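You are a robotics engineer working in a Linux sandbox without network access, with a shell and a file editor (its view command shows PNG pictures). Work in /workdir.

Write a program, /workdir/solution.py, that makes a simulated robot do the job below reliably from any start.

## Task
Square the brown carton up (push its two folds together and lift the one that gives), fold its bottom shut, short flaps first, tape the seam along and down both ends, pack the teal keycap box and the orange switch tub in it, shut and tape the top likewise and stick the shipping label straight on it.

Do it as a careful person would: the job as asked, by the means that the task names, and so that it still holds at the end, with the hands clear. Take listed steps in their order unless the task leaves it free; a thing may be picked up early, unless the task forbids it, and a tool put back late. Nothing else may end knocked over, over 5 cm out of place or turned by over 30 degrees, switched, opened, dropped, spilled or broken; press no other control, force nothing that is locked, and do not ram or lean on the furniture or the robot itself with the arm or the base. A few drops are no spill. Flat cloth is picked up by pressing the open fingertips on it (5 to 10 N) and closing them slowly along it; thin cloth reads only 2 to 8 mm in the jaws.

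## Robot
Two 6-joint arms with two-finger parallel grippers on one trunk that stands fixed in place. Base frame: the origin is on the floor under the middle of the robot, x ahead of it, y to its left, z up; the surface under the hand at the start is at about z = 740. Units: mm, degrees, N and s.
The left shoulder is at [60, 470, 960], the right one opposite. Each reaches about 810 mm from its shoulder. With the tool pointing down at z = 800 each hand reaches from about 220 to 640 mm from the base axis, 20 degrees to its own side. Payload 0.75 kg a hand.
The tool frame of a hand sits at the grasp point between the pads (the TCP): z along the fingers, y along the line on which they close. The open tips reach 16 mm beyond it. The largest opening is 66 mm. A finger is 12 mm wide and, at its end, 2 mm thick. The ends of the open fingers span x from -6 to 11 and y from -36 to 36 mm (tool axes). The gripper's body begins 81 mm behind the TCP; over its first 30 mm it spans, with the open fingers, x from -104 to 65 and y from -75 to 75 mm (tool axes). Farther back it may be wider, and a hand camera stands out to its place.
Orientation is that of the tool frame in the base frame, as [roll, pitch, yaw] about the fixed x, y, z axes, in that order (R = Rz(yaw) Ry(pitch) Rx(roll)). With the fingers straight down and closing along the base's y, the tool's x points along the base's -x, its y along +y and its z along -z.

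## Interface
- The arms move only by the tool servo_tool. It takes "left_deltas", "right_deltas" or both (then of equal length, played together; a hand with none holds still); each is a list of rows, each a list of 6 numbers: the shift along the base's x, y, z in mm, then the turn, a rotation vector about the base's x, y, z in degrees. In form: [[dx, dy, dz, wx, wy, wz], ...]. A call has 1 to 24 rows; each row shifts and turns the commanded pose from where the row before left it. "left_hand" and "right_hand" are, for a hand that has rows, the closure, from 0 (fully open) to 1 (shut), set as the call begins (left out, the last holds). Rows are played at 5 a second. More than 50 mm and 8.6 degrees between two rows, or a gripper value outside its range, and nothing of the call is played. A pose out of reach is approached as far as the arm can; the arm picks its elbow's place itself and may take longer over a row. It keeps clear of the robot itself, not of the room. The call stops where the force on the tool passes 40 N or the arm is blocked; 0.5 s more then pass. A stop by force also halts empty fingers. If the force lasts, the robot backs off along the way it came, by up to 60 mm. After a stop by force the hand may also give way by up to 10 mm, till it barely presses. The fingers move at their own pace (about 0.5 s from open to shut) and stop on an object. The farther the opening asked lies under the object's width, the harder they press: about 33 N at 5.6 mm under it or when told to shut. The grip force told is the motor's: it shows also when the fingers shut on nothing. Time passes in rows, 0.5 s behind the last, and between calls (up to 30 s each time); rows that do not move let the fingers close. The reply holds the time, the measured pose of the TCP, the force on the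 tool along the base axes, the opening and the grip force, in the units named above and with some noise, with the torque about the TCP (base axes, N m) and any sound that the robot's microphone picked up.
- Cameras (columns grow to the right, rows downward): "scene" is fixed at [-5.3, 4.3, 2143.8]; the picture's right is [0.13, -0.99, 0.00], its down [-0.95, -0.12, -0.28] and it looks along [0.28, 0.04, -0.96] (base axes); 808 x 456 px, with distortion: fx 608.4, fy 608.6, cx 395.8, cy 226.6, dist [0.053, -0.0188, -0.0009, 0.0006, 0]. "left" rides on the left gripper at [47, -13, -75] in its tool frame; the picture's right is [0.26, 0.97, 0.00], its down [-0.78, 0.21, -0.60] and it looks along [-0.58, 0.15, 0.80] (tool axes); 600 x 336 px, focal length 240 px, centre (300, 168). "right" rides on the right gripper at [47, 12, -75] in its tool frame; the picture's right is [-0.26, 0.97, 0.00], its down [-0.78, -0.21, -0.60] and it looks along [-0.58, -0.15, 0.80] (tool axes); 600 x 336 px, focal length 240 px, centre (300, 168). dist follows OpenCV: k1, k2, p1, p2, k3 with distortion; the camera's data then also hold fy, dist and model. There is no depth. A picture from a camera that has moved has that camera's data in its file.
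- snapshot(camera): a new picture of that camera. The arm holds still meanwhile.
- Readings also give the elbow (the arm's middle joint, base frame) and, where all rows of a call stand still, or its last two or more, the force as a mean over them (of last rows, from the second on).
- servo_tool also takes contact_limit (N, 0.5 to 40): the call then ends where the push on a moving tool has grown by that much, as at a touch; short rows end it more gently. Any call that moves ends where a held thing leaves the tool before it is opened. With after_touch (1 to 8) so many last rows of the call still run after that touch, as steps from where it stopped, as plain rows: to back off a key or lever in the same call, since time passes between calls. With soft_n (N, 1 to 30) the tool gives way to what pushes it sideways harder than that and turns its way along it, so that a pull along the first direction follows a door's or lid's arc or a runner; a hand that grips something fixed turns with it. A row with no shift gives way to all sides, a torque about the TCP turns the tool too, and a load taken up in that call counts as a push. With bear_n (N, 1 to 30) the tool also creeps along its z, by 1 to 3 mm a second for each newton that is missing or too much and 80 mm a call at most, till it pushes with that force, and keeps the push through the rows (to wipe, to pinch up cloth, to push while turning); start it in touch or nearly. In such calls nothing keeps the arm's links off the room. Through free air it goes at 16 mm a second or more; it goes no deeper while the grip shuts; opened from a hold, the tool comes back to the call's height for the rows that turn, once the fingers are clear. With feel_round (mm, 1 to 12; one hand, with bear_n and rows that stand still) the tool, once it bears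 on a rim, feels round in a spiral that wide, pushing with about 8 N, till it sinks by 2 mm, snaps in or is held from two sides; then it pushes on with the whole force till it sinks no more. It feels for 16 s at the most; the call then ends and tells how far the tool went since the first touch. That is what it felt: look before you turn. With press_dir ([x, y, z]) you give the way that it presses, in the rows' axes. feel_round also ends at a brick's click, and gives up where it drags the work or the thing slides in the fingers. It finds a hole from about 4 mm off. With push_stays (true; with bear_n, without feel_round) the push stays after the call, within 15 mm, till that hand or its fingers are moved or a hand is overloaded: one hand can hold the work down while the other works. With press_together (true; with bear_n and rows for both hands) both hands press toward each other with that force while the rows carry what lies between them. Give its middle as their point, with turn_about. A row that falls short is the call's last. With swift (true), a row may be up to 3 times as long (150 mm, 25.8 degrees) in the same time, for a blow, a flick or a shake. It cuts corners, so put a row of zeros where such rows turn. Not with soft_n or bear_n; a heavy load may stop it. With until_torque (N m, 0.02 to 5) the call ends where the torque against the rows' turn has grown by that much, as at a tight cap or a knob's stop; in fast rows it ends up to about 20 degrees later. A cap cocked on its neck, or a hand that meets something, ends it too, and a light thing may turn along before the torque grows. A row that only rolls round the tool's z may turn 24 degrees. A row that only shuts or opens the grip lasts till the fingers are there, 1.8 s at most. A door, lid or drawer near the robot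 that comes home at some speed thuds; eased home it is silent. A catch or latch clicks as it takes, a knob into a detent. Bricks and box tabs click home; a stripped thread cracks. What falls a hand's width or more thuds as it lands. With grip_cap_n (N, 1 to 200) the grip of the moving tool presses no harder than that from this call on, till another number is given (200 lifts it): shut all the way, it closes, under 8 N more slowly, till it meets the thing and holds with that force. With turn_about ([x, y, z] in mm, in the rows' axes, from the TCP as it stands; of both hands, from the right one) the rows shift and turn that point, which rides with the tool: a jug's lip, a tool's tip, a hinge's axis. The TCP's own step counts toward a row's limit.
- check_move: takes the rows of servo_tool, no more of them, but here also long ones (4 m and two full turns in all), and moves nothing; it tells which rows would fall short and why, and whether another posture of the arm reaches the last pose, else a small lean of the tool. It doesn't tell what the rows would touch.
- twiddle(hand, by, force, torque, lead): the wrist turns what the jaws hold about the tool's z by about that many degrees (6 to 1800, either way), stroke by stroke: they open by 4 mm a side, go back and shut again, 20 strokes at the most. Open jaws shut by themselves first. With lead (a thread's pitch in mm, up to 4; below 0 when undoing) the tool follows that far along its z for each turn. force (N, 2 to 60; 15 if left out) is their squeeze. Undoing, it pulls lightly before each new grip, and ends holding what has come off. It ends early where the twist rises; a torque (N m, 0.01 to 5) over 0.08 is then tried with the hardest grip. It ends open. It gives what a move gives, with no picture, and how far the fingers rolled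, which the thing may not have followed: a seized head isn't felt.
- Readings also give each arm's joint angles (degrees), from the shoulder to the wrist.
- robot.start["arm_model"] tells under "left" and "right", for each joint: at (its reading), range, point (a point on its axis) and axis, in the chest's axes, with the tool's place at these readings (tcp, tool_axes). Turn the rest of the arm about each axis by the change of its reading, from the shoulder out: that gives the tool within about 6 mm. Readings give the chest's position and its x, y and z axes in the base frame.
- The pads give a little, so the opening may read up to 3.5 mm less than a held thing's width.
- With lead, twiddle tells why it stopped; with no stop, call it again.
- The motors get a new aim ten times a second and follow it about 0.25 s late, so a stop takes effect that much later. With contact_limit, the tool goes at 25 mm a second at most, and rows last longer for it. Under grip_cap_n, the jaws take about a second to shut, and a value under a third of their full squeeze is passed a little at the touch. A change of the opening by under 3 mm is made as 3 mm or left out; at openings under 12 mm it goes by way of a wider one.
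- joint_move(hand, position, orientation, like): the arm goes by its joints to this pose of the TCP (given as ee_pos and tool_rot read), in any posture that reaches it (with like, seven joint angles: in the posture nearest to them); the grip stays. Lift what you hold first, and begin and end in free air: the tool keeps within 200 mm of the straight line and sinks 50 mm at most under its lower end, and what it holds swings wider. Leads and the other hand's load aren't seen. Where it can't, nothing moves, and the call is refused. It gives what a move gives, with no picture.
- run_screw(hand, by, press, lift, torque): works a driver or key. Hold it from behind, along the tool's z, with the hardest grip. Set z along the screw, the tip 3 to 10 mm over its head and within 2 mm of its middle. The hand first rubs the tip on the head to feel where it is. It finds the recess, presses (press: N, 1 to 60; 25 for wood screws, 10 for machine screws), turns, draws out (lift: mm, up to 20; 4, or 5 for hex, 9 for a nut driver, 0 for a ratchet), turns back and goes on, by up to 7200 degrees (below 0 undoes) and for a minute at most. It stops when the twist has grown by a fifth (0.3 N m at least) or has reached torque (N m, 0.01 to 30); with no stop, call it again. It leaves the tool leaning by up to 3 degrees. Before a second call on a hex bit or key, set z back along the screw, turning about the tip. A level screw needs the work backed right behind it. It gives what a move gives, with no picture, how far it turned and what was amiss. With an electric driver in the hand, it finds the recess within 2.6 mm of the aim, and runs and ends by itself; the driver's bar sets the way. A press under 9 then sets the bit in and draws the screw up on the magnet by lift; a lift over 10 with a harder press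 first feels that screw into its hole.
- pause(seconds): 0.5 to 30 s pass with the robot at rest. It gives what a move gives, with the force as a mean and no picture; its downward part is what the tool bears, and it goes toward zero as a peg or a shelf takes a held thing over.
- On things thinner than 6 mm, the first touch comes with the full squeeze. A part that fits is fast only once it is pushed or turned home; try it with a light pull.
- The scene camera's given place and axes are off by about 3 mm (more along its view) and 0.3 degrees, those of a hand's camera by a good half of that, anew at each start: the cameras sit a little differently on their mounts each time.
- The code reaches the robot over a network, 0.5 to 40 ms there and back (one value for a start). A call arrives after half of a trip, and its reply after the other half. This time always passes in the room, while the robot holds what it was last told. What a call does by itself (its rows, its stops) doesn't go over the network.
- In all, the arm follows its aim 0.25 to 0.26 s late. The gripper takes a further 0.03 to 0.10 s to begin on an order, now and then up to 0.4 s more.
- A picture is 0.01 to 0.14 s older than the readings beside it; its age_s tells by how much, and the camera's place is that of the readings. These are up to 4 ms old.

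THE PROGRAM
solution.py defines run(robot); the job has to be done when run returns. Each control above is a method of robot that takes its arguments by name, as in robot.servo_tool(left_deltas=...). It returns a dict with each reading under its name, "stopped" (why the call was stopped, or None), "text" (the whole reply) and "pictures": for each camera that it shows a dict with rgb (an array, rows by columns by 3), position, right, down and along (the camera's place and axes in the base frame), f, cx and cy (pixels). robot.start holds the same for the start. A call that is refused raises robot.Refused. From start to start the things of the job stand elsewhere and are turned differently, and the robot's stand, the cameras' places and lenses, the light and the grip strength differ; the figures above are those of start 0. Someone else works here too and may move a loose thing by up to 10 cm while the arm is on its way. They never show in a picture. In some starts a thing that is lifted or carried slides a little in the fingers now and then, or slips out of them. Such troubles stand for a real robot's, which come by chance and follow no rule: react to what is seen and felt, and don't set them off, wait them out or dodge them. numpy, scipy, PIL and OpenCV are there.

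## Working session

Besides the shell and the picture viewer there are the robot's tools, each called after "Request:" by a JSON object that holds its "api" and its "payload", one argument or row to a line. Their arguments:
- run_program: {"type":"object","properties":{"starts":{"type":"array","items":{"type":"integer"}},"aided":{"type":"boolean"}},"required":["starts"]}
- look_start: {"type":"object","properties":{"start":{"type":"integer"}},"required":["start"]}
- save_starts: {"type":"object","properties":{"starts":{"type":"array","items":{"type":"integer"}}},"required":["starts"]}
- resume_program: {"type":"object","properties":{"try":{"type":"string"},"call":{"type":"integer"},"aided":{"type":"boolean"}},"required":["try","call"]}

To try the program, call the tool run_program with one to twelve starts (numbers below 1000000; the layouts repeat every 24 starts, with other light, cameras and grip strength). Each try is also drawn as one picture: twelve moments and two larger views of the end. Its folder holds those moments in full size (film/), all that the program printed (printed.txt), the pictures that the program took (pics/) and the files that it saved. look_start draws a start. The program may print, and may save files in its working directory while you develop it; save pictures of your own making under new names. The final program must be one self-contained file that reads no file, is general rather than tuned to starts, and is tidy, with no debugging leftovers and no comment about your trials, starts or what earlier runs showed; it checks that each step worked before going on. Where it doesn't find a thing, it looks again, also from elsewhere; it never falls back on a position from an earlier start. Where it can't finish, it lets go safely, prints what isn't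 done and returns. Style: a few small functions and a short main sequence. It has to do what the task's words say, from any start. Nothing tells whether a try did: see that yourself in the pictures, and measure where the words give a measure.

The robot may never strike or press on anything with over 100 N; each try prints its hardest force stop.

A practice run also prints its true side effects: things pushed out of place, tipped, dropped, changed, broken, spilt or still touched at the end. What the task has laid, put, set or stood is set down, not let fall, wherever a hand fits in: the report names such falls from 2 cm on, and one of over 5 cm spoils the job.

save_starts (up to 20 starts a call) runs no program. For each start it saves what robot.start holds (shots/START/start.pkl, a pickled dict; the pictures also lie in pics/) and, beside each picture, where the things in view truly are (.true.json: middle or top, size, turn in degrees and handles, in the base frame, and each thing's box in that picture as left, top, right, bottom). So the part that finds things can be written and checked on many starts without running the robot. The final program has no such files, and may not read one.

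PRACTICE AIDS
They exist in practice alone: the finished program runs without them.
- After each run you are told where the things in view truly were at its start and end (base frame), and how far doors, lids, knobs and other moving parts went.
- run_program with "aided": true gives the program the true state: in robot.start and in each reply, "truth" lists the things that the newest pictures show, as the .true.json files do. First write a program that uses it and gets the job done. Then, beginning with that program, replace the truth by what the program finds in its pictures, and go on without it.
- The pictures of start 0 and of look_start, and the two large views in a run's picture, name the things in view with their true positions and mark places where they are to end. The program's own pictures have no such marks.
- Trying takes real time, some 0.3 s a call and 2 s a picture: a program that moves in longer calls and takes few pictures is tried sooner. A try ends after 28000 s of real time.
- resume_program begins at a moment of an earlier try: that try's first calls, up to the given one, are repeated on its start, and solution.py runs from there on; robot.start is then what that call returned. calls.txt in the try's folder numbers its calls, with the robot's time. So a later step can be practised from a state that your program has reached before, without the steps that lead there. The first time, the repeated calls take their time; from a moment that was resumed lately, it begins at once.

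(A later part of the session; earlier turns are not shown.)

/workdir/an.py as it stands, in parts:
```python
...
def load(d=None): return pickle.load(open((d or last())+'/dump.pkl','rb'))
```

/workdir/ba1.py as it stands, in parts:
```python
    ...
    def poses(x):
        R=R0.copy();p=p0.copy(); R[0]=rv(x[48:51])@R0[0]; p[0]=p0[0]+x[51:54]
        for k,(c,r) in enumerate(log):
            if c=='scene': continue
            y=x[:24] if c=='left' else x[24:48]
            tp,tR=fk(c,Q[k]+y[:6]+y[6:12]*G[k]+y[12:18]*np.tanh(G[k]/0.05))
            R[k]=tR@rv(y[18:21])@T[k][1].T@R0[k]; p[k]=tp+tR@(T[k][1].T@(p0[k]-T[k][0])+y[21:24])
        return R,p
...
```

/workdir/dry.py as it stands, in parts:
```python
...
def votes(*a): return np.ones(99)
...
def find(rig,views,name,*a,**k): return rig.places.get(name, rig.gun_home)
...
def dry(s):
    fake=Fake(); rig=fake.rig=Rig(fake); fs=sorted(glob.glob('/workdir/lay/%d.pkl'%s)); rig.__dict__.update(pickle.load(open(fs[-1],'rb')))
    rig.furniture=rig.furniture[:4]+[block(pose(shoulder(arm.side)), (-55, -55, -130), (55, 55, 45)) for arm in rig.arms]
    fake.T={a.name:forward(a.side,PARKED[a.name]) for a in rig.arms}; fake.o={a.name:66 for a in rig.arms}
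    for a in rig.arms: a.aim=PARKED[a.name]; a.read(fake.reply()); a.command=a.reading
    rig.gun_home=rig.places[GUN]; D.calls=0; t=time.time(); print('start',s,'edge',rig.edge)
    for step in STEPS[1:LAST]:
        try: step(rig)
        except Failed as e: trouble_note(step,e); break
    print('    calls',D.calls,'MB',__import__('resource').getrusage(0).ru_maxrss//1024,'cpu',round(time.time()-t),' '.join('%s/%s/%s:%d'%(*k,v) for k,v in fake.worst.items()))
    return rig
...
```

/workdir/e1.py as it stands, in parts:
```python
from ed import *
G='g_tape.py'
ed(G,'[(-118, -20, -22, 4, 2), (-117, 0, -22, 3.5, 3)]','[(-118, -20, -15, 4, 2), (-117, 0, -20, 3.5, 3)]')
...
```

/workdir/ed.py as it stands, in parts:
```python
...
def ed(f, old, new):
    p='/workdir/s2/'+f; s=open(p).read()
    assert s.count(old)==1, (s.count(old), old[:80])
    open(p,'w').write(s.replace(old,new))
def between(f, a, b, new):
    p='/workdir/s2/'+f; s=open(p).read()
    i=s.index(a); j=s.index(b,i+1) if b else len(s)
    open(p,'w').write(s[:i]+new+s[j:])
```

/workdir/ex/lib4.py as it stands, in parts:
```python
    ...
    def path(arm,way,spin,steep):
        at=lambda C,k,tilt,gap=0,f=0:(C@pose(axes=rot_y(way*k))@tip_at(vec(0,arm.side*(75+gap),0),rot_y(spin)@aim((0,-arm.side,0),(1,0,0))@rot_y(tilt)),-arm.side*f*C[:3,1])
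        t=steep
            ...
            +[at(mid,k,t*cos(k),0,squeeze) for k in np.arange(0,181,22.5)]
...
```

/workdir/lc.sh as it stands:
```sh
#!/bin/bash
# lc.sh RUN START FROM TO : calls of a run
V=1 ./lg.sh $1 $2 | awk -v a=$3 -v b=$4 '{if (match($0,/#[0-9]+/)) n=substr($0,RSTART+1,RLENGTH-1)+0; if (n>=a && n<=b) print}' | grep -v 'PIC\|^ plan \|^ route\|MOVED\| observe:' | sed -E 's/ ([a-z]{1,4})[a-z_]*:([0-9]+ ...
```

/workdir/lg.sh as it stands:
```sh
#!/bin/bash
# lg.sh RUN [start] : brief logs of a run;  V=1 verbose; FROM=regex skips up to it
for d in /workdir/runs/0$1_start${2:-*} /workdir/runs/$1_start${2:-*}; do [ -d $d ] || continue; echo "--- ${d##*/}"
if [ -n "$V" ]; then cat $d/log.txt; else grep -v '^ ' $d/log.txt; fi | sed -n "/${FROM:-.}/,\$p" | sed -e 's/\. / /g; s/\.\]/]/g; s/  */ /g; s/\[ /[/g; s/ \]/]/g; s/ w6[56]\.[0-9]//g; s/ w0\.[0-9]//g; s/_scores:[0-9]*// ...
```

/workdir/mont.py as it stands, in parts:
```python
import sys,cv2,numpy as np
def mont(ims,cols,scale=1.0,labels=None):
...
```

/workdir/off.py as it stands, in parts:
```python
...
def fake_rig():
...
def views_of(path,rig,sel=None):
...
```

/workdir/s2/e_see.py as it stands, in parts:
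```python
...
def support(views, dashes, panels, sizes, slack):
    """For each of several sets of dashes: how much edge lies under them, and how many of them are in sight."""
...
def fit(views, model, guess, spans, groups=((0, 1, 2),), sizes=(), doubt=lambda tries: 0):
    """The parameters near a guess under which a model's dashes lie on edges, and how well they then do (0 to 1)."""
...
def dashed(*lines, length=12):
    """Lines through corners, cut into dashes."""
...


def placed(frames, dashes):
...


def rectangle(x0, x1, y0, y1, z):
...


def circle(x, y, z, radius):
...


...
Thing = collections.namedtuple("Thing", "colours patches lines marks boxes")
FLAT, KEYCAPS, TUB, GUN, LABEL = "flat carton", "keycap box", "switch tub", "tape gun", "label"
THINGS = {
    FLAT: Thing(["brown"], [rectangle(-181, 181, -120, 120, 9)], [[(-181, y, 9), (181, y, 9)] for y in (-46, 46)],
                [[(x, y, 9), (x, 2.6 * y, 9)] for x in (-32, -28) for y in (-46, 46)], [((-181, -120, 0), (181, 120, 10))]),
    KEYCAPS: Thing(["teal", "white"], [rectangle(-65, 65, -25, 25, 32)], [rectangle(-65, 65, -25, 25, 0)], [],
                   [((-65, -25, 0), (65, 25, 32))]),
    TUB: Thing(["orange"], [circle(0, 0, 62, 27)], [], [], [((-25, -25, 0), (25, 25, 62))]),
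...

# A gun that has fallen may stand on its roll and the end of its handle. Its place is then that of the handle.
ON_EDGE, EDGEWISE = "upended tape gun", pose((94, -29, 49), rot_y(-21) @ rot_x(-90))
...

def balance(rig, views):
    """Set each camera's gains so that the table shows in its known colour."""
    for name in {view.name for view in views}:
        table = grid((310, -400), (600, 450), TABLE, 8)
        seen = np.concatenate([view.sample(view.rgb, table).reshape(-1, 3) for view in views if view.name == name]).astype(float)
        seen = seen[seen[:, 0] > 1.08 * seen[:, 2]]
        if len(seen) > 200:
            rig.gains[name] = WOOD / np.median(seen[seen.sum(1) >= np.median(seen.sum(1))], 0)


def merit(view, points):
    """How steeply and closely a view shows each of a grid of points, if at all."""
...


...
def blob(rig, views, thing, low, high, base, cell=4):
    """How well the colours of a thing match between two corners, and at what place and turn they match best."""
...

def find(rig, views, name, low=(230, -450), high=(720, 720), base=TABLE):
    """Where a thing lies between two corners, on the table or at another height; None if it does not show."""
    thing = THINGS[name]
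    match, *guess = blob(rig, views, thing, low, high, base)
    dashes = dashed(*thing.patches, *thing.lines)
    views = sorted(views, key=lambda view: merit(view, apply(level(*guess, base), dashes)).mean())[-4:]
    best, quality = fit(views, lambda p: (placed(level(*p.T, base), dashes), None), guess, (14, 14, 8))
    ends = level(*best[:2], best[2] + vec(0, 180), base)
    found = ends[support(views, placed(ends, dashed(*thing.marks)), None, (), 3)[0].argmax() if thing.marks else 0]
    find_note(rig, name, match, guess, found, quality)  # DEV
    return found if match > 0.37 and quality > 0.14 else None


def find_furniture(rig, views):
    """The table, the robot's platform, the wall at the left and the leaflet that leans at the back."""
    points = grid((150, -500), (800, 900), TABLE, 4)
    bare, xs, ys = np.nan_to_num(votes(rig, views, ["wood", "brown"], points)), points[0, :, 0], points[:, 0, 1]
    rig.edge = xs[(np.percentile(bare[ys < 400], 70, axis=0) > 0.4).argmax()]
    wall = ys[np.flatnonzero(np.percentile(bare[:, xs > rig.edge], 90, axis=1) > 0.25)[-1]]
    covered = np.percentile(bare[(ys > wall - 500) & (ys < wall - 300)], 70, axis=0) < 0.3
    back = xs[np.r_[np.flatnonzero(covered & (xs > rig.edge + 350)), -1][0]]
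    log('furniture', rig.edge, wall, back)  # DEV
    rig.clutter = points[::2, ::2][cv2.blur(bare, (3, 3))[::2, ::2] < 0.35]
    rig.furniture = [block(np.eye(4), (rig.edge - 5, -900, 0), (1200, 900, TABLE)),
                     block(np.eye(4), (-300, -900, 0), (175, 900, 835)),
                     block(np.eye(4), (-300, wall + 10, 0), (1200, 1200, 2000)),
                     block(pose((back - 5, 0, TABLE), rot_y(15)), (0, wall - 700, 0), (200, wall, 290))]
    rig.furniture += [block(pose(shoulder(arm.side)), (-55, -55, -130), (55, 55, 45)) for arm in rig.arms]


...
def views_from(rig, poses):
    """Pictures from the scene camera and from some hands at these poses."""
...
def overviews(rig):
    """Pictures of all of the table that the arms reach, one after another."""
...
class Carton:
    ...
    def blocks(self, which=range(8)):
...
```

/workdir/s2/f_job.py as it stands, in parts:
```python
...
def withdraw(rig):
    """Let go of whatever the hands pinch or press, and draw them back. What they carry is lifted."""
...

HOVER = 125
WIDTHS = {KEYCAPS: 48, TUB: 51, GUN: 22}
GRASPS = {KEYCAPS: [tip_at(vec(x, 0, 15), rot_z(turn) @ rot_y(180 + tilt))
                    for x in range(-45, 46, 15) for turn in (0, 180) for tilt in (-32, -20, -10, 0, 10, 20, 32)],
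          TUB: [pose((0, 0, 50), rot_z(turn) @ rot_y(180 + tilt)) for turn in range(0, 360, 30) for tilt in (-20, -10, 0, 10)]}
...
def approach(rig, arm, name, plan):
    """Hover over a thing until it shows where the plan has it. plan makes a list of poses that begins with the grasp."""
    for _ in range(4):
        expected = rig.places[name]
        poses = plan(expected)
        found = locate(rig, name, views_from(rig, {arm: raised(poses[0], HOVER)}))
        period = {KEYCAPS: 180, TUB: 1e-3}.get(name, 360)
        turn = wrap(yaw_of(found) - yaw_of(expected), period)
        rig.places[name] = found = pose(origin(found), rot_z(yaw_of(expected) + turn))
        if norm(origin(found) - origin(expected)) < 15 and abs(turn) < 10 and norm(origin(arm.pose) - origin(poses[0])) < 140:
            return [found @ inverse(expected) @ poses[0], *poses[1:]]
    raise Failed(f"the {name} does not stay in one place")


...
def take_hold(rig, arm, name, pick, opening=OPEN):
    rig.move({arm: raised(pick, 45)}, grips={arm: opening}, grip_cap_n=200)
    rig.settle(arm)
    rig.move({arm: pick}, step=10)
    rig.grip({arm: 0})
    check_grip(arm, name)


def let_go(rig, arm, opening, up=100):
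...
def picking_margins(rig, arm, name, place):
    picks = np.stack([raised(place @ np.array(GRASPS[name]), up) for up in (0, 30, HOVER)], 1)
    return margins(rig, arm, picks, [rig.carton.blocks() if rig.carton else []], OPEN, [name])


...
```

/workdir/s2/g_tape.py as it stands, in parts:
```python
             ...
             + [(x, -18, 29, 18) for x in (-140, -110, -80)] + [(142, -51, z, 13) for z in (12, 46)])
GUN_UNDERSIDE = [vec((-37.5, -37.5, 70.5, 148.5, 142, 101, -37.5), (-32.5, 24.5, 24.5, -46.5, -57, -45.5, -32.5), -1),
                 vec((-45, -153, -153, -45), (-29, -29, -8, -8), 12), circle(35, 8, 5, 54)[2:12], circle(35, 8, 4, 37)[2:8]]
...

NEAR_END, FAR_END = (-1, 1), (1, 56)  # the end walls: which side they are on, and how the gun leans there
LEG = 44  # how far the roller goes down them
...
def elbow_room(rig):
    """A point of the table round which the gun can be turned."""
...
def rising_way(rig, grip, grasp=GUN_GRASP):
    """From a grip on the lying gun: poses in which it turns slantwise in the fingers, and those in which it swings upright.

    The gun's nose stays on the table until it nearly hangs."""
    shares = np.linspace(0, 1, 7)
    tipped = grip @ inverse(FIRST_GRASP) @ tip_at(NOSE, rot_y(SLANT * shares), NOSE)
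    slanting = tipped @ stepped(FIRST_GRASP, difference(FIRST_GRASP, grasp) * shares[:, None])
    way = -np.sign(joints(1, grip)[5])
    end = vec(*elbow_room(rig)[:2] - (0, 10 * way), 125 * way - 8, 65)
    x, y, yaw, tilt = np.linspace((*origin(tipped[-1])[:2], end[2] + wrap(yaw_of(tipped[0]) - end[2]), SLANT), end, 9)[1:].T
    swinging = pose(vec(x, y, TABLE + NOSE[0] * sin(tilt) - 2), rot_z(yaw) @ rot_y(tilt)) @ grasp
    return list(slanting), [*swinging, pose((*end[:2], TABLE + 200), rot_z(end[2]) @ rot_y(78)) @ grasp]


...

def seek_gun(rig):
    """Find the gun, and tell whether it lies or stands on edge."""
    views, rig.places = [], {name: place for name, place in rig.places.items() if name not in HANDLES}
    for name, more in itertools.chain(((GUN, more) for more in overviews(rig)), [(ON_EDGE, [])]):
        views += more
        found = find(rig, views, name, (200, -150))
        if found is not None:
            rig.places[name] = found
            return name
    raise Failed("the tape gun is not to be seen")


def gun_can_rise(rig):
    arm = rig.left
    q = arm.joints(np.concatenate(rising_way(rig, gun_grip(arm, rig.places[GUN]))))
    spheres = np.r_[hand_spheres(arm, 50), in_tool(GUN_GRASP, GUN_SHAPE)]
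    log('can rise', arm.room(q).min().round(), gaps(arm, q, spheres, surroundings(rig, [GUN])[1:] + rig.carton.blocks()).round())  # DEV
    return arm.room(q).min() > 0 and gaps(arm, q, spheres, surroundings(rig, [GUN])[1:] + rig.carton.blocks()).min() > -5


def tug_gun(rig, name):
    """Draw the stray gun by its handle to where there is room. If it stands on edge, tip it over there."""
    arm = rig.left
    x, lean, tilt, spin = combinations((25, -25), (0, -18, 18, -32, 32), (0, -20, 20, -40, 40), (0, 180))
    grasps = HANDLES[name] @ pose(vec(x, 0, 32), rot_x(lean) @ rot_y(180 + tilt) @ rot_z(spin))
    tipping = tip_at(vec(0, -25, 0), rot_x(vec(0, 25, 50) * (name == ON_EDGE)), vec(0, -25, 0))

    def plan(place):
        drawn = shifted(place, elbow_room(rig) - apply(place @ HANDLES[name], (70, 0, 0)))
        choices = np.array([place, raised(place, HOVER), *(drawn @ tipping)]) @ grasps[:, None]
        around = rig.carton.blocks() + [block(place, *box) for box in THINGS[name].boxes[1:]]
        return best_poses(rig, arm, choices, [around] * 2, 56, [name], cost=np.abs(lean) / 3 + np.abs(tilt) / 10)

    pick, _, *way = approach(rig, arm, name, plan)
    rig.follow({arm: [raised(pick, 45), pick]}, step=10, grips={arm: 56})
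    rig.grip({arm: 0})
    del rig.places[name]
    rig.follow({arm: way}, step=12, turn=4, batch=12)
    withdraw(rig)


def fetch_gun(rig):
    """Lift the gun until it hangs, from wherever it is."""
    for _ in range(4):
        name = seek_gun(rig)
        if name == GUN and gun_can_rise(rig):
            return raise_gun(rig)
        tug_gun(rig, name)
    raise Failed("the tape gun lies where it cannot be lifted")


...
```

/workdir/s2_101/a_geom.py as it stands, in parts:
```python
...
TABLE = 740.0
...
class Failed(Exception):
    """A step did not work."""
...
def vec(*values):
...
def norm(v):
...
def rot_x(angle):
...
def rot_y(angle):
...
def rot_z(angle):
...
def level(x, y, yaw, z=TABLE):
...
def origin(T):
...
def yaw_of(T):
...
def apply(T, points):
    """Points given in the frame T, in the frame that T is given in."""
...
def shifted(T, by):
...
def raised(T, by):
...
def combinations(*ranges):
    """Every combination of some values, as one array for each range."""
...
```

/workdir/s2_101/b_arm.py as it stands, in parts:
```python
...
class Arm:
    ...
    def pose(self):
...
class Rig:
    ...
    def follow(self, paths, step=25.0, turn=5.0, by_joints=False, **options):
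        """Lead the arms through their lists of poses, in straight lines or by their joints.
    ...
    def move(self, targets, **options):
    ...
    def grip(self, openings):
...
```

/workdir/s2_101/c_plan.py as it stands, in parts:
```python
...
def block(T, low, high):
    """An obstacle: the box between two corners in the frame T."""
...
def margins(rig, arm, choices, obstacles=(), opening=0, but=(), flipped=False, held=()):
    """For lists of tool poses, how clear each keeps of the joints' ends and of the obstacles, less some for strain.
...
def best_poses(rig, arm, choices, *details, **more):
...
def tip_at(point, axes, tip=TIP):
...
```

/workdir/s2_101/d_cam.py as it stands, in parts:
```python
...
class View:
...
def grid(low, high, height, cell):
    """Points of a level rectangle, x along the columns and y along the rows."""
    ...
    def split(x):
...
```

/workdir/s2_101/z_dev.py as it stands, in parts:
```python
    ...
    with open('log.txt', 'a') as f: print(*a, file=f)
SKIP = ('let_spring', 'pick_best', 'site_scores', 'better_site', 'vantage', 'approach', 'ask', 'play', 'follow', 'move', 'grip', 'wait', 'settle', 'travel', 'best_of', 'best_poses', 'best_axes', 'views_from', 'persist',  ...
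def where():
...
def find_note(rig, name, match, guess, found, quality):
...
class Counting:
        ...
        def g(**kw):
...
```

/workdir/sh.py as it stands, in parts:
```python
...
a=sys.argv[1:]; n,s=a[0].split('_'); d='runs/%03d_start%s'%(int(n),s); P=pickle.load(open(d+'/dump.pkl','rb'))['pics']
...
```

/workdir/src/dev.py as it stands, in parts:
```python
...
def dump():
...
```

```bash
cd /workdir; W=150 ./lc.sh 103 22 70 80; W=150 ./lc.sh 101 13 70 80;  W=150 ./lc.sh 101 13 93 98; python3 sh.py 103_22 23,24,25,26 2 1; cp v/a.png v/b.png; grep "PIC" runs/103_start20/log.txt | sed -n 24,29p | tr '\n' ' '; python3 sh.py 103_20 23,24,25,26 2 1; python3 -c "
import cv2,numpy as np; a=cv2.imread('v/b.png'); b=cv2.imread('v/a.png'); cv2.imwrite('v/a.png',np.vstack([a[:336],b]))"
```

```text
 #70 carr1205 r[349 -174 899] e[-2 -1 3] F[-5 -4 0] bw=178
 #71 carr1205 bw=178
find keycap box m0.56 q0.22 [362 -172] -176 err [-13.7 -1.8] 0.3
 #74 take1154 r[366 -173 816] e[1 -2 0] F[1 1 2] bw=178
 #75 take1155 r[363 -171 814] e[-2 1 -2] F[0 0 3] bw=178
 #76 take1155 r[366 -171 815] e[1 0 0] F[4 5 -3] bw=178
 #77 take1155 r[365 -172 815] e[0 -1 0] F[2 2 -2] bw=178
 #78 take1156 r[366 -168 786] e[1 4 15] F[-4 -2 29] bw=178
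 #79 take1157 r[363 -169 770] e[-2 3 0] F[0 1 2] bw=178
TROUBLE set_aside the keycap box is not in the fingers #79 [('take_hold', 1158), ('check_grip', 1150)]
 #80 with1067 l[310 449 1044] e[0 1 1] F[0 0 -1] bw=178
 #70 carr1205 r[341 -192 891] e[0 0 -1] F[-5 -2 1] bw=178
 #71 carr1205 bw=178
find keycap box m0.65 q0.30 [336 -138] -83 err [2 1.4] -0.5
 #74 take1154 r[340 -192 810] e[-2 1 -2] F[0 0 2] bw=178
 #75 take1155 r[341 -194 810] e[-1 -1 -2] F[3 2 -4] bw=178
 #76 take1155 r[342 -193 813] e[0 1 1] F[5 3 -2] bw=178
 #77 take1155 r[341 -194 812] e[-1 0 0] F[1 0 2] bw=178
 #78 take1156 r[339 -194 766] e[-3 -1 -1] F[-2 0 3] bw=178
 #79 take1157 r[340 -195 765] e[-2 -1 -1] F[-4 -2 2] bw=178
TROUBLE set_aside the keycap box is not in the fingers #79 [('take_hold', 1158), ('check_grip', 1150)]
 #80 with1067 l[310 447 1045] e[1 0 3] F[2 0 -1] bw=178
 #93 take1155 r[276 -123 814] e[0 -1 -1] F[-1 0 -4] bw=178
 #94 take1155 r[276 -121 817] e[0 1 1] F[0 0 -4] bw=178
 #95 take1155 r[276 -120 817] e[0 2 1] F[4 5 -3] bw=178
 #96 take1156 r[276 -118 786] e[0 4 16] F[-2 -7 27] bw=178
 #97 take1157 r[271 -111 787] e[-5 11 16] F[-6 -4 22] bw=178
TROUBLE set_aside the keycap box is not in the fingers #97 [('take_hold', 1158), ('check_grip', 1150)]
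 #98 with1067 l[302 448 1116] e[1 0 2] F[0 0 0] bw=178
 #72 PIC 23 scene  #73 PIC 24 right  #76 PIC 25 scene  #77 PIC 26 right  #80 PIC 27 scene  #81 PIC 28 right 
```

View /workdir/v/a.png

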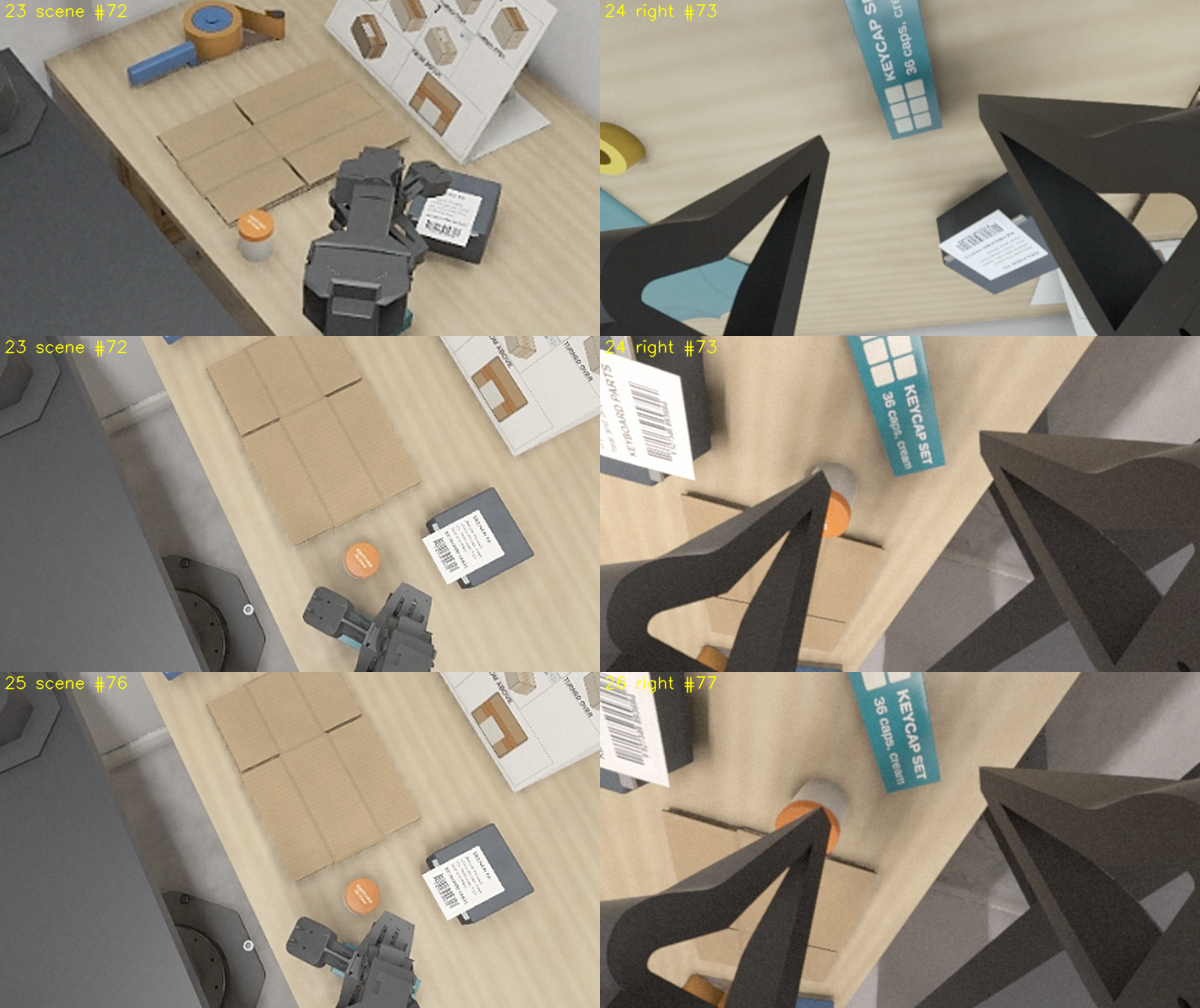

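```bash
cd /workdir; for s in 10 20 23; do echo "-- $s"; grep -v "^ " runs/103_start$s/log.txt | awk '/STAGE fold_flaps/{f=1} f' | grep -v "^site\|^carton" | sed -E 's/ err .*//; s/can rise ([-0-9.]+) \[(.*)\]/rise \1 \2/; s/\. +/ /g; s/t [0-9]+ cpu.*//' | awk '/^rise/{m=999; for(i=3;i<=NF;i++) if($i+0<m) m=$i+0; print "rise",$2,m; next} {print}' | uniq | cut -c1-150; done; grep -v "^ " runs/103_start10/log.txt | grep "TROUBLE\|slide cl" | cut -c1-150 | head
```

```text
-- 10
== STAGE fold_flaps call 335 
find tape gun m0.76 q0.38 [475 558] 2
rise 4.0 77
find tape gun m0.69 q0.37 [478 557] 2
drop at [400 430 987.]
GUN fell [([339.0, 522.0, 769.0], -144.0, 0)] home [478 556 740.] 2
== STAGE fell call 375 
find tape gun m0.76 q0.42 [349 522] -143
find tape gun m0.77 q0.42 [349 522] -143
rise 24.0 -10
find tape gun m0.72 q0.37 [350 521] -143
MOVED blue tape gun ([337.0, 523.0, 769.0], 390) [392.0, 399.0, 769.0] #391 tug_gun:1925 [array([112, -67,   2], dtype=int32), array([  -60, -1095,   
find tape gun m0.72 q0.37 [408 390] -142
rise 29.0 50
find tape gun m0.73 q0.43 [408 389] -143
find tape gun m0.74 q0.38 [481 553] -4
GUN back [([472.0, 551.0, 769.0], -5.0, 0)] home [478 556 740.] 2
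find tape gun m0.74 q0.38 [481 553] -4
rise 6.0 74
find tape gun m0.68 q0.38 [484 553] -4
drop at [418 450 919.]
GUN fell [([341.0, 508.0, 769.0], -94.0, 0)] home [478 556 740.] 2
== STAGE fell call 454 
find tape gun m0.76 q0.43 [352 508] -92
find tape gun m0.75 q0.43 [353 509] -92
rise 20.0 28
find tape gun m0.72 q0.43 [353 508] -93
find tape gun m0.75 q0.38 [479 552] -4
GUN back [([470.0, 550.0, 769.0], -5.0, 0)] home [478 556 740.] 2
find tape gun m0.74 q0.39 [480 552] -4
rise 5.0 75
find tape gun m0.69 q0.39 [482 552] -4
drop at [451 485 908.]
GUN fell [([394.0, 473.0, 769.0], -55.0, 0)] home [478 556 740.] 2
== STAGE fell call 519 
find tape gun m0.83 q0.40 [405 475] -54
rise 22.0 99
find tape gun m0.72 q0.41 [406 474] -54
find tape gun m0.74 q0.38 [482 548] -4
GUN back [([472.0, 545.0, 769.0], -5.0, 0)] home [478 556 740.] 2
find tape gun m0.74 q0.39 [482 547] -4
rise 5.0 74
find tape gun m0.67 q0.38 [484 548] -4
drop at [ 400 348 1050.]
GUN fell [([471.0, 422.0, 789.0], -153.0, 90)] home [478 556 740.] 2
== STAGE fell call 586 
find tape gun m0.45 q0.13 [522 431] 24
find tape gun m0.45 q0.16 [530 412] 32
find tape gun m0.45 q0.12 [522 431] 21
find tape gun m0.44 q0.16 [530 412] 33
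rise 33.0 24
find tape gun m0.42 q0.11 [562 477] -123
find tape gun m0.37 q0.14 [529 417] 28
TROUBLE put_gun_back the tape gun is not to be seen #631 [('raise_gun', 1868), ('locate', 928)]
find tape gun m0.44 q0.12 [522 433] 23
find tape gun m0.44 q0.17 [533 413] 33
find tape gun m0.45 q0.13 [522 431] 24
find tape gun m0.44 q0.16 [533 414] 33
rise 32.0 20
find tape gun m0.43 q0.13 [566 468] -120
find tape gun m0.39 q0.14 [530 417] 29
find tape gun m0.42 q0.12 [561 475] -116
find tape gun m0.38 q0.14 [530 417] 29
TROUBLE put_gun_back the tape gun is not to be seen #706 [('raise_gun', 1868), ('locate', 928)]
find tape gun m0.44 q0.12 [522 432] 21
find tape gun m0.44 q0.16 [533 413] 32
find tape gun m0.45 q0.13 [521 431] 24
find tape gun m0.45 q0.16 [530 412] 32
rise 33.0 22
find tape gun m0.43 q0.12 [563 476] -115
find tape gun m0.38 q0.13 [530 418] 31
TROUBLE put_gun_back the tape gun is not to be seen #755 [('raise_gun', 1868), ('locate', 928)]
TROUBLE run the tape gun is not to be seen #759 [('raise_gun', 1868), ('locate', 928)]
-- 20
== STAGE fold_flaps call 281 
find tape gun m0.68 q0.40 [469 492] 9
rise 6.0 74
find tape gun m0.61 q0.38 [470 492] 10
drop at [443 422 986.]
GUN fell [([371.0, 402.0, 767.0], 65.0, 176)] home [469 492 740.] 10
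== STAGE fell call 322 
find tape gun m0.31 q0.09 [334 405] 61
find tape gun m0.31 q0.11 [334 405] 62
find tape gun m0.31 q0.09 [300 324] -146
find tape gun m0.31 q0.09 [299 323] -146
find upended tape gun m0.54 q0.26 [306 311] -111
find tape gun m0.31 q0.10 [330 394] 62
find tape gun m0.31 q0.10 [330 395] 61
find tape gun m0.31 q0.09 [300 324] -146
find tape gun m0.31 q0.09 [299 323] -146
find upended tape gun m0.54 q0.26 [306 311] -111
find upended tape gun m0.45 q0.26 [311 314] 64
find upended tape gun m0.52 q0.20 [297 324] -114
find upended tape gun m0.45 q0.15 [312 315] -129
find upended tape gun m0.55 q0.20 [309 306] -113
TROUBLE put_gun_back the upended tape gun does not stay in one place #381 [('fetch_gun', 1935), ('tug_gun', 1921)]
find tape gun m0.31 q0.09 [329 396] 62
find tape gun m0.31 q0.11 [334 405] 61
find tape gun m0.31 q0.09 [329 395] 62
find tape gun m0.31 q0.11 [328 396] 62
find upended tape gun m0.54 q0.26 [306 311] -111
find tape gun m0.31 q0.09 [334 405] 61
find tape gun m0.31 q0.10 [334 405] 62
find tape gun m0.31 q0.09 [298 326] -146
find tape gun m0.31 q0.09 [298 325] -148
find upended tape gun m0.54 q0.27 [306 309] -110
find upended tape gun m0.44 q0.22 [305 310] 60
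find upended tape gun m0.51 q0.21 [296 324] -114
find upended tape gun m0.44 q0.17 [310 314] -128
find upended tape gun m0.56 q0.22 [309 308] -114
TROUBLE put_gun_back the upended tape gun does not stay in one place #444 [('fetch_gun', 1935), ('tug_gun', 1921)]
find tape gun m0.31 q0.10 [333 405] 62
find tape gun m0.31 q0.11 [333 405] 62
find tape gun m0.31 q0.09 [300 324] -146
find tape gun m0.31 q0.09 [299 323] -146
find upended tape gun m0.54 q0.26 [306 311] -111
find tape gun m0.31 q0.09 [334 405] 62
find tape gun m0.31 q0.11 [334 405] 62
find tape gun m0.31 q0.09 [297 321] -145
find tape gun m0.31 q0.09 [299 323] -146
find upended tape gun m0.54 q0.26 [306 311] -111
find upended tape gun m0.44 q0.20 [306 311] 59
find upended tape gun m0.51 q0.20 [295 322] 64
find upended tape gun m0.49 q0.14 [315 326] 67
find upended tape gun m0.54 q0.27 [305 309] -111
find upended tape gun m0.45 q0.22 [311 314] 65
TROUBLE put_gun_back the upended tape gun does not stay in one place #528 [('fetch_gun', 1935), ('tug_gun', 1921)]
TROUBLE run the upended tape gun does not stay in one place #532 [('fetch_gun', 1935), ('tug_gun', 1921)]
-- 23
== STAGE fold_flaps call 296 
find tape gun m0.74 q0.40 [480 548] 8
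rise 5.0 70
find tape gun m0.63 q0.39 [479 549] 8
drop at [393 429 987.]
GUN fell [([347.0, 527.0, 769.0], -141.0, 0)] home [481 549 740.] 9
== STAGE fell call 337 
find tape gun m0.75 q0.45 [346 523] -140
rise 19.0 -10
find tape gun m0.70 q0.41 [346 523] -140
MOVED blue tape gun ([347.0, 526.0, 769.0], 352) [402.0, 401.0, 769.0] #353 tug_gun:1925 [array([ 97, -69,   0], dtype=int32), array([  -72, -1096,   
find tape gun m0.70 q0.42 [407 386] -141
rise 25.0 50
find tape gun m0.71 q0.46 [407 387] -141
find tape gun m0.74 q0.40 [489 539] -3
GUN back [([489.0, 539.0, 769.0], -4.0, 0)] home [481 549 740.] 9
find tape gun m0.74 q0.40 [491 539] -3
rise 5.0 64
find tape gun m0.67 q0.40 [488 540] -3
drop at [414 449 919.]
GUN fell [([379.0, 479.0, 769.0], -114.0, 0)] home [481 549 740.] 9
== STAGE fell call 418 
find tape gun m0.79 q0.46 [379 476] -113
find tape gun m0.78 q0.46 [378 475] -113
rise 19.0 71
find tape gun m0.72 q0.47 [379 476] -113
find tape gun m0.74 q0.40 [491 540] -3
GUN back [([490.0, 539.0, 769.0], -4.0, 0)] home [481 549 740.] 9
find tape gun m0.74 q0.40 [490 539] -2
rise 6.0 65
find tape gun m0.68 q0.39 [488 540] -2
drop at [450 484 907.]
GUN fell [([392.0, 427.0, 769.0], -14.0, 0)] home [481 549 740.] 9
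== STAGE fell call 482 
find tape gun m0.75 q0.42 [395 428] -14
find tape gun m0.74 q0.42 [395 428] -15
rise 5.0 70
find tape gun m0.69 q0.41 [391 427] -13
find tape gun m0.75 q0.40 [493 542] -3
GUN back [([492.0, 542.0, 769.0], -4.0, 0)] home [481 549 740.] 9
find tape gun m0.75 q0.40 [493 543] -3
rise 5.0 62
find tape gun m0.67 q0.39 [490 543] -2
drop at [ 393 350 1044.]
GUN fell [([419.0, 480.0, 789.0], -122.0, 90)] home [481 549 740.] 9
== STAGE fell call 549 
find tape gun m0.31 q0.07 [445 448] -110
find tape gun m0.29 q0.06 [460 449] -104
find tape gun m0.28 q0.06 [456 441] -105
find tape gun m0.27 q0.06 [456 441] -105
find upended tape gun m0.69 q0.24 [463 553] 65
find tape gun m0.31 q0.08 [452 449] -107
find tape gun m0.29 q0.06 [461 452] -105
find tape gun m0.28 q0.05 [462 455] -105
find tape gun m0.27 q0.05 [461 449] -105
find upended tape gun m0.69 q0.26 [465 554] 65
find upended tape gun m0.83 q0.30 [466 557] -120
find upended tape gun m0.66 q0.29 [467 555] -122
find tape gun m0.72 q0.40 [343 435] -146
rise 18.0 -20
find tape gun m0.69 q0.40 [344 434] -146
MOVED blue tape gun ([344.0, 438.0, 769.0], 617) [403.0, 392.0, 769.0] #618 tug_gun:1925 [array([150,  32,   0], dtype=int32), array([  -75, -1007,   
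find tape gun m0.71 q0.42 [402 388] -147
rise 25.0 39
find tape gun m0.72 q0.45 [402 389] -147
find tape gun m0.74 q0.40 [491 537] -3
GUN back [([490.0, 538.0, 769.0], -4.0, 0)] home [481 549 740.] 9
slide clearance -12.0 33 168 [532 325   8] [457 280   8] [382 235   0] [397 250 -41] [367 265 -83] [367 190 -91] [ 367  115 -100]
slide clearance -4.0 25 129 [397 250   7] [382 235 -19] [382 280 -64] [367 220 -82] [ 367  145 -100]
slide clearance -3.0 22 108 [382 235  -9] [397 265 -50] [367 250 -83] [ 367  175 -100] [ 367  100 -100]
slide clearance -3.0 21 82 [382 220 -18] [397 280 -59] [367 235 -83] [ 367  160 -100] [ 367   85 -100]
slide clearance 42.0 8 8 [367 190 -83] [ 367  115 -100]
TROUBLE put_gun_back the tape gun is not to be seen #631 [('raise_gun', 1868), ('locate', 928)]
TROUBLE put_gun_back the tape gun is not to be seen #706 [('raise_gun', 1868), ('locate', 928)]
TROUBLE put_gun_back the tape gun is not to be seen #755 [('raise_gun', 1868), ('locate', 928)]
TROUBLE run the tape gun is not to be seen #759 [('raise_gun', 1868), ('locate', 928)]
```

```bash
cd /workdir; cat > t_e.py <<'E'
from off import *
import off
OVERTURNED, TURNED_OVER = "overturned tape gun", pose((96, -18.5, 56), rot_x(180))
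THINGS[OVERTURNED] = Thing(["blue"], [rectangle(-57, 57, -10.5, 10.5, 44)], [], [apply(TURNED_OVER, line) for line in GUN_UNDERSIDE],[])
for r,s in ((101,13),(101,21),(103,10),(103,20),(103,23)):
    d='runs/%d_start%d'%(r,s); rig=fake_rig()
    st=pickle.load(open(sorted(glob.glob(d+'/state_*.pkl'),key=lambda f:float(f[:-4].split('_')[-1]))[-1],'rb')); rig.gains=st['rig']['gains']; g=st['known']['blue tape gun']; print(s,g['handles'],g['yaw'],g['tilt'])
    P=pickle.load(open(d+'/dump.pkl','rb'))['pics']; i=next(i for i,p in enumerate(P) if p['call']>st['call'])
    V=views_of(d,rig,list(range(i,i+(4 if (r,s)==(103,10) else 8))))
    for name in (ON_EDGE,OVERTURNED):
        f=find(rig,V,name,(200,-150))
        if f is None: print(name,None); continue
        ends=f@pose(axes=rot_z(vec(0,180)))
        for T in ends:
            dashes=dashed(*THINGS[name].marks)
            b,q=fit(V,lambda p:(placed(level(*p.T),np.r_[dashes,dashed(*THINGS[name].patches)]),None),(*origin(T)[:2],yaw_of(T)),(10,10,8))
            t,n=support(V,placed(T[None],dashes),None,(),3)
            print('  ',name[:5],origin(T)[:2].round(),round(yaw_of(T)),'sup %.1f/%.0f'%(t[0],n[0]),'refit q%.2f'%q,b.round(),'orange %.2f'%np.nanmean(votes(rig,V,['orange'],apply(T,grid((80,-50),(180,50),45,5)))), 'high %.2f'%np.nanmean(votes(rig,V,['orange'],apply(T,grid((100,-20),(160,20),100,5)))))
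E
python3 t_e.py
```

```text
13 [[260.0, 97.0, 772.0]] 30.0 90
   upend [253.  95.] 30 sup 55.0/226 refit q0.28 [257.  97.  29.] orange 0.01 high 0.01
   upend [253.  95.] -150 sup -0.3/157 refit q0.10 [ 254.   96. -145.] orange 0.00 high 0.00
   overt [260.  99.] 30 sup 29.1/298 refit q0.14 [260.  99.  31.] orange 0.01 high 0.02
   overt [260.  99.] -150 sup 18.5/249 refit q0.12 [ 261.   98. -150.] orange 0.00 high 0.00
21 [[268.0, 90.0, 772.0]] 36.0 90
   upend [266.  93.] 32 sup 15.5/237 refit q0.24 [266.  94.  35.] orange 0.02 high 0.05
   upend [266.  93.] -148 sup -1.0/167 refit q0.12 [ 266.   93. -147.] orange 0.00 high 0.00
   overt [270.  93.] -148 sup 20.7/251 refit q0.12 [ 270.   93. -148.] orange 0.00 high 0.00
   overt [270.  93.] 32 sup 21.5/297 refit q0.13 [269.  93.  36.] orange 0.02 high 0.05
10 [[555.0, 464.0, 772.0]] -153.0 90
   upend [553. 452.] -144 sup 0.1/78 refit q0.22 [ 567.  459. -155.] orange 0.02 high 0.07
   upend [553. 452.] 36 sup -0.8/76 refit q0.07 [553. 456.  41.] orange 0.00 high 0.00
   overt [578. 464.] -163 sup 8.6/98 refit q0.11 [ 585.  467. -160.] orange 0.02 high 0.09
   overt [578. 464.] 17 sup 4.1/57 refit q0.10 [579. 464.  17.] orange 0.00 high 0.00
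20 [[316.0, 325.0, 761.0]] 65.0 176
   upend [307. 311.] -112 sup 6.2/172 refit q0.13 [ 300.  311. -104.] orange 0.00 high 0.00
   upend [307. 311.] 68 sup 2.0/149 refit q0.13 [310. 307.  65.] orange 0.00 high 0.00
   overt [307. 322.] 65 sup 68.5/246 refit q0.40 [306. 322.  66.] orange 0.01 high 0.00
   overt [307. 322.] -115 sup 18.0/224 refit q0.16 [ 305.  314. -113.] orange 0.00 high 0.00
23 [[470.0, 559.0, 772.0]] -122.0 90
   upend [464. 553.] 66 sup -1.7/116 refit q0.09 [464. 555.  70.] orange 0.00 high 0.00
   upend [464. 553.] -114 sup -8.5/188 refit q0.25 [ 468.  559. -123.] orange 0.08 high 0.10
   overt [471. 560.] -115 sup 14.8/211 refit q0.10 [ 469.  557. -118.] orange 0.09 high 0.14
   overt [471. 560.] 65 sup 10.1/163 refit q0.09 [474. 561.  63.] orange 0.00 high 0.00
```

```bash
cd /workdir; cat > /tmp/e.py <<'E'
import sys; sys.path.insert(0,'/workdir')
from ed import *
between('e_see.py', "# A gun that has fallen may stand", 'def balance(', '''# A gun that has fallen may stand on its roll or show its underside. Its place is then that of the handle.
GUN_UNDERSIDE = [vec((-37.5, -37.5, 70.5, 148.5, 142, 101, -37.5), (-32.5, 24.5, 24.5, -46.5, -57, -45.5, -32.5), -1),
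                 vec((-45, -153, -153, -45), (-29, -29, -8, -8), 12), circle(35, 8, 5, 54)[2:12], circle(35, 8, 4, 37)[2:8]]
ON_EDGE, EDGEWISE = "upended tape gun", pose((94, -29, 49), rot_y(-21) @ rot_x(-90))
OVERTURNED, TURNED_OVER = "overturned tape gun", pose((96, -18.5, 56), rot_x(180))
THINGS[ON_EDGE] = Thing(["blue"], [rectangle(-52, 52, -17, 17, 44)],
                        [apply(EDGEWISE, circle(35, 8, z, radius)) for z, radius in ((5, 54), (55, 54), (55, 37))], [],
                        [((-60, -17, 0), (50, 17, 60)), ((55, -30, 0), (230, 30, 150))])
THINGS[OVERTURNED] = Thing(["blue"], [rectangle(-57, 57, -10.5, 10.5, 44)], [apply(TURNED_OVER, line) for line in GUN_UNDERSIDE],
                           [], [apply(TURNED_OVER, np.array(box)) for box in THINGS[GUN].boxes])


''')
between('e_see.py', 'def find(rig, views', 'def find_furniture(', '''def sighting(rig, views, name, low=(230, -450), high=(720, 720), base=TABLE):
    """How well a thing shows between two corners, on the table or at another height, and where it then lies."""
    thing = THINGS[name]
    match, *guess = blob(rig, views, thing, low, high, base)
    dashes = dashed(*thing.patches, *thing.lines)
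    views = sorted(views, key=lambda view: merit(view, apply(level(*guess, base), dashes)).mean())[-4:]
    fits = [fit(views, lambda p: (placed(level(*p.T, base), dashes), None), guess + vec(0, 0, end), (14, 14, 8)) for end in (0, 180)]
    best, quality = max(fits, key=lambda found: found[1])
    ends = level(*best[:2], best[2] + vec(0, 180), base)
    found = ends[support(views, placed(ends, dashed(*thing.marks)), None, (), 3)[0].argmax() if thing.marks else 0]
    find_note(rig, name, match, guess, found, quality)  # DEV
    return quality * (match > 0.37), found


def find(rig, views, name, *region):
    """Where a thing lies; None if it does not show."""
    quality, found = sighting(rig, views, name, *region)
    return found if quality > 0.14 else None


''')
between('g_tape.py', 'GUN_UNDERSIDE = [', 'NEAR_END, FAR_END', '''
# For each way that a fallen gun may lie: where it can be held, and how it is led from there until it lies right.
HANDLES = {GUN: vec((-70, -120), -18, 32), ON_EDGE: vec((25, -25), 0, 32), OVERTURNED: vec((-32, -36), 0, 29)}
RIGHTING = {GUN: np.eye(4)[None], ON_EDGE: tip_at(vec(0, -25, 0), rot_x(vec(0, 25, 50)), vec(0, -25, 0)),
            OVERTURNED: pose(vec((0, 0, 75, 145, 220, 220), 0, (280, 247, 244, 222, 176, 0)))}

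''')
between('g_tape.py', 'def seek_gun(', 'def gun_can_rise(', '''def seek_gun(rig):
    """Find the gun, and tell which way up it lies."""
    views, rig.places = [], {name: place for name, place in rig.places.items() if name not in HANDLES}
    for enough, more in zip((0.3, 0.3, 0.2, 0.17), overviews(rig)):
        views += more
        sightings = {name: sighting(rig, views, name, (200, -150)) for name in HANDLES}
        name = max(sightings, key=lambda name: sightings[name][0])
        if sightings[name][0] > enough:
            rig.places[name] = sightings[name][1]
            return name
    raise Failed("the tape gun is not to be seen")


''')
between('g_tape.py', 'def tug_gun(', 'def fetch_gun(', '''def tug_gun(rig, name):
    """Draw the stray gun by its handle to where there is room, and lay it the right way up."""
    arm = rig.left
    point, lean, tilt, spin = combinations((0, 1), (0, -18, 18, -32, 32), (0, -20, 20, -40, 40), (0, 180))
    grasps = pose(HANDLES[name][point], rot_x(lean) @ rot_y(180 + tilt) @ rot_z(spin))

    def plan(place):
        drawn = shifted(place, (elbow_room(rig) - apply(place, HANDLES[name][1] + (95, 0, 0))) * (1, 1, 0))
        choices = np.insert(np.array([place, *(drawn @ RIGHTING[name])]) @ grasps[:, None], 1, place @ grasps @ HOVER, 1)
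        around = rig.carton.blocks() + [block(place, *box) for box in THINGS[name].boxes[1:]]
        return best_poses(rig, arm, choices, [around] * 2, 56, [name], cost=np.abs(lean) / 3 + np.abs(tilt) / 10)

    pick, _, *way = approach(rig, arm, name, plan)
    take_hold(rig, arm, name, pick, 56)
    del rig.places[name]
    rig.follow({arm: way}, step=12, turn=4, batch=12, grip_cap_n=10 if name == OVERTURNED else 200)
    withdraw(rig)


''')
ed('g_tape.py', "pose((*end[:2], TABLE + 200), rot_z(end[2]) @ rot_y(78))", "pose((*end[:2], TABLE + 185), rot_z(end[2]) @ rot_y(75))")
ed('f_job.py', "HOVER = 125\nWIDTHS = {KEYCAPS: 48, TUB: 51, GUN: 22}", "HOVER = pose((40, 0, -125))  # from a grasp to where the hand's camera shows all of the thing\nWIDTHS = {KEYCAPS: 48, TUB: 51, GUN: 22, ON_EDGE: 34, OVERTURNED: 22}")
ed('f_job.py', "views_from(rig, {arm: raised(poses[0], HOVER)}))\n        period = {KEYCAPS: 180, TUB: 1e-3}.get(name, 360)", "views_from(rig, {arm: poses[0] @ HOVER}))\n        period = {GUN: 360, TUB: 1e-3}.get(name, 180)")
ed('f_job.py', "abs(turn) < 10 and norm(origin(arm.pose) - origin(poses[0])) < 140:", "abs(turn) < 10 and norm(origin(arm.pose) - origin(poses[0])) < 150:")
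ed('f_job.py', "    rig.move({arm: pick}, step=10)\n    rig.grip({arm: 0})\n", "    rig.move({arm: pick}, step=10)\n    if origin(arm.pose)[2] > origin(pick)[2] + 8:\n        raise Failed(f\"a finger came down on the {name}\")\n    rig.grip({arm: 0})\n")
ed('f_job.py', "    picks = np.stack([raised(place @ np.array(GRASPS[name]), up) for up in (0, 30, HOVER)], 1)\n    return margins(rig, arm, picks, ", "    picks = place @ np.array(GRASPS[name])\n    return margins(rig, arm, np.stack([picks, raised(picks, 30), picks @ HOVER], 1), ")
E
python3 /tmp/e.py; ./mk.sh; grep -n "HOVER" s2/*.py | cut -c1-120; sed -i 's/^def find(rig,views,name.*/def sighting(rig,views,name,*a,**k): return float(name not in (ON_EDGE,OVERTURNED)), rig.places.get(name, rig.gun_home)/' dry.py
cat > dall.sh <<'E'
#!/bin/bash
cd /workdir; (python3 dry.py 0 1 2 3 4 5 6 7 8 9 10 > /tmp/d1.txt 2>&1 & python3 dry.py 11 12 13 14 15 16 17 18 19 20 21 22 23 > /tmp/d2.txt 2>&1; wait); cat /tmp/d1.txt /tmp/d2.txt | grep "^start\|calls\|TROUBLE\|route\|Error\|  plan\|site.*score -" | sed -E 's/edge.*//; s/\. +/ /g; s/calls.*cpu [0-9]+//; s/_scores:[0-9]+//; s/:[0-9]{3,4} / /' | tr -s ' ' | tr '\n' ' ' | sed 's/start/\n/g' | cut -c1-${W:-300}
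E
chmod +x dall.sh; python3 mklay.py >/dev/null; time ./dall.sh
```

```text
s2/f_job.py:86:HOVER = pose((40, 0, -125))  # from a grasp to where the hand's camera shows all of the thing
s2/f_job.py:103:        found = locate(rig, name, views_from(rig, {arm: poses[0] @ HOVER}))
s2/f_job.py:159:    return margins(rig, arm, np.stack([picks, raised(picks, 30), picks @ HOVER], 1), [rig.carton.blocks(
s2/g_tape.py:147:        choices = np.insert(np.array([place, *(drawn @ RIGHTING[name])]) @ grasps[:, None], 1, place @ 

 0   take_label/r/label:-67 
 1   take_label/r/label:-72 
 2   plan stand_up l -2  take_label/r/label:-69 
 3   take_label/r/label:-67 
 4   plan carry r -1  plan carry r -3  take_label/r/label:-67 
 5   take_label/r/label:-67 
 6   take_label/r/label:-67 
 7   take_label/r/label:-68 
 8   plan stand_up l 1  take_label/r/label:-68 
 9   take_label/r/label:-69 
 10   take_label/r/label:-64 
 11   take_label/r/label:-67 
 12   take_label/r/label:-72 
 13   plan stand_up r -2  site turning [332 140.] -10 margins [4, 2] score -3 here -55  site turning [332 140.] -10 margins [4, 2] score -3 here -3  plan turn_over r 2  set_down/l/flat carton:-11 carry/r/flat carton:2 push_folds/l/tape gun:-1 stand_up/r/label:-3 turn_over/r/label:1 take_label/r/labe
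 14   take_label/r/label:-69 lay_label/r/furn1:-1 
 15   plan stand_up l -4  take_label/r/label:-68 
 16   take_label/r/label:-67 
 17   site labelling [398 35.] 44 margins [-1] score -1 here -1  plan take_label r -1  take_label/r/label:-72 
 18   take_label/r/label:-68 
 19   TROUBLE stick_label the right arm does not reach [313 -2 864.] #430 [('rows_needed', 259), ('leg', 252)]  take_label/r/label:-71 
 20   TROUBLE stick_label the label is not on the carton #396 [('dry', 62), ('stick_label', 2357)]   
 21   TROUBLE stick_label the label is not on the carton #394 [('dry', 62), ('stick_label', 2357)]  set_down/l/flat carton:-11 carry/r/flat carton:2 w 
 22   TROUBLE stick_label the label is not on the carton #410 [('dry', 62), ('stick_label', 2357)]   
 23   TROUBLE stick_label the label is not on the carton #397 [('dry', 62), ('stick_label', 2357)]   
real	4m13.032s
user	8m5.502s
sys	0m2.498s
```

```bash
cd /workdir; sed -i 's/    rig.gun_home=rig.places\[GUN\]; D.calls=0/    D.lab=0; rig.gun_home=rig.places[GUN]; D.calls=0/' dry.py; sed -i "s/^SKIP = ('let_spring', /SKIP = ('leg', 'rows_needed', '<genexpr>', 'let_spring', /" s2/z_dev.py; python3 dry.py -v 19 | tail -14 | cut -c1-200; python3 -c "
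import pickle,numpy as np
for s in (19,17):
  p=pickle.load(open('lay/%d.pkl'%s,'rb'))['places']['label']; print(p[:3,3],np.degrees(np.arctan2(p[1,0],p[0,0])))"
```

```text
     plan views_of_carton:1036 r 19
    site labelling_scores:2267 [394.  35.] 40 margins [11] score 10 here 10
     plan take_label:2274 r 19
     plan take_label:2275 r 11
     plan lay_label:2318 r 12
     route hover_over_carton:1186 r 4 0
     plan views_of_carton:1036 l 19
     plan measure_label:2292 l 19
    label in hand [0. 0. 0. 0. 0.] 1
     plan lay_label:2321 r 12
     plan press:2012 l 19
    [ 68.8  25.1 106.3 -67.7  21.2 177.8]
    TROUBLE stick_label the right arm does not reach [313.  -2. 864.] #430 [('stick_label', 2354), ('lay_label', 2331)]
    calls 430 MB 177 cpu 13 take_label/r/label:-71
[ 600.87994116 -106.03126321  740.        ] -0.6148266374305315
[600.2899931   92.92674897 740.        ] 35.09981809544324
```

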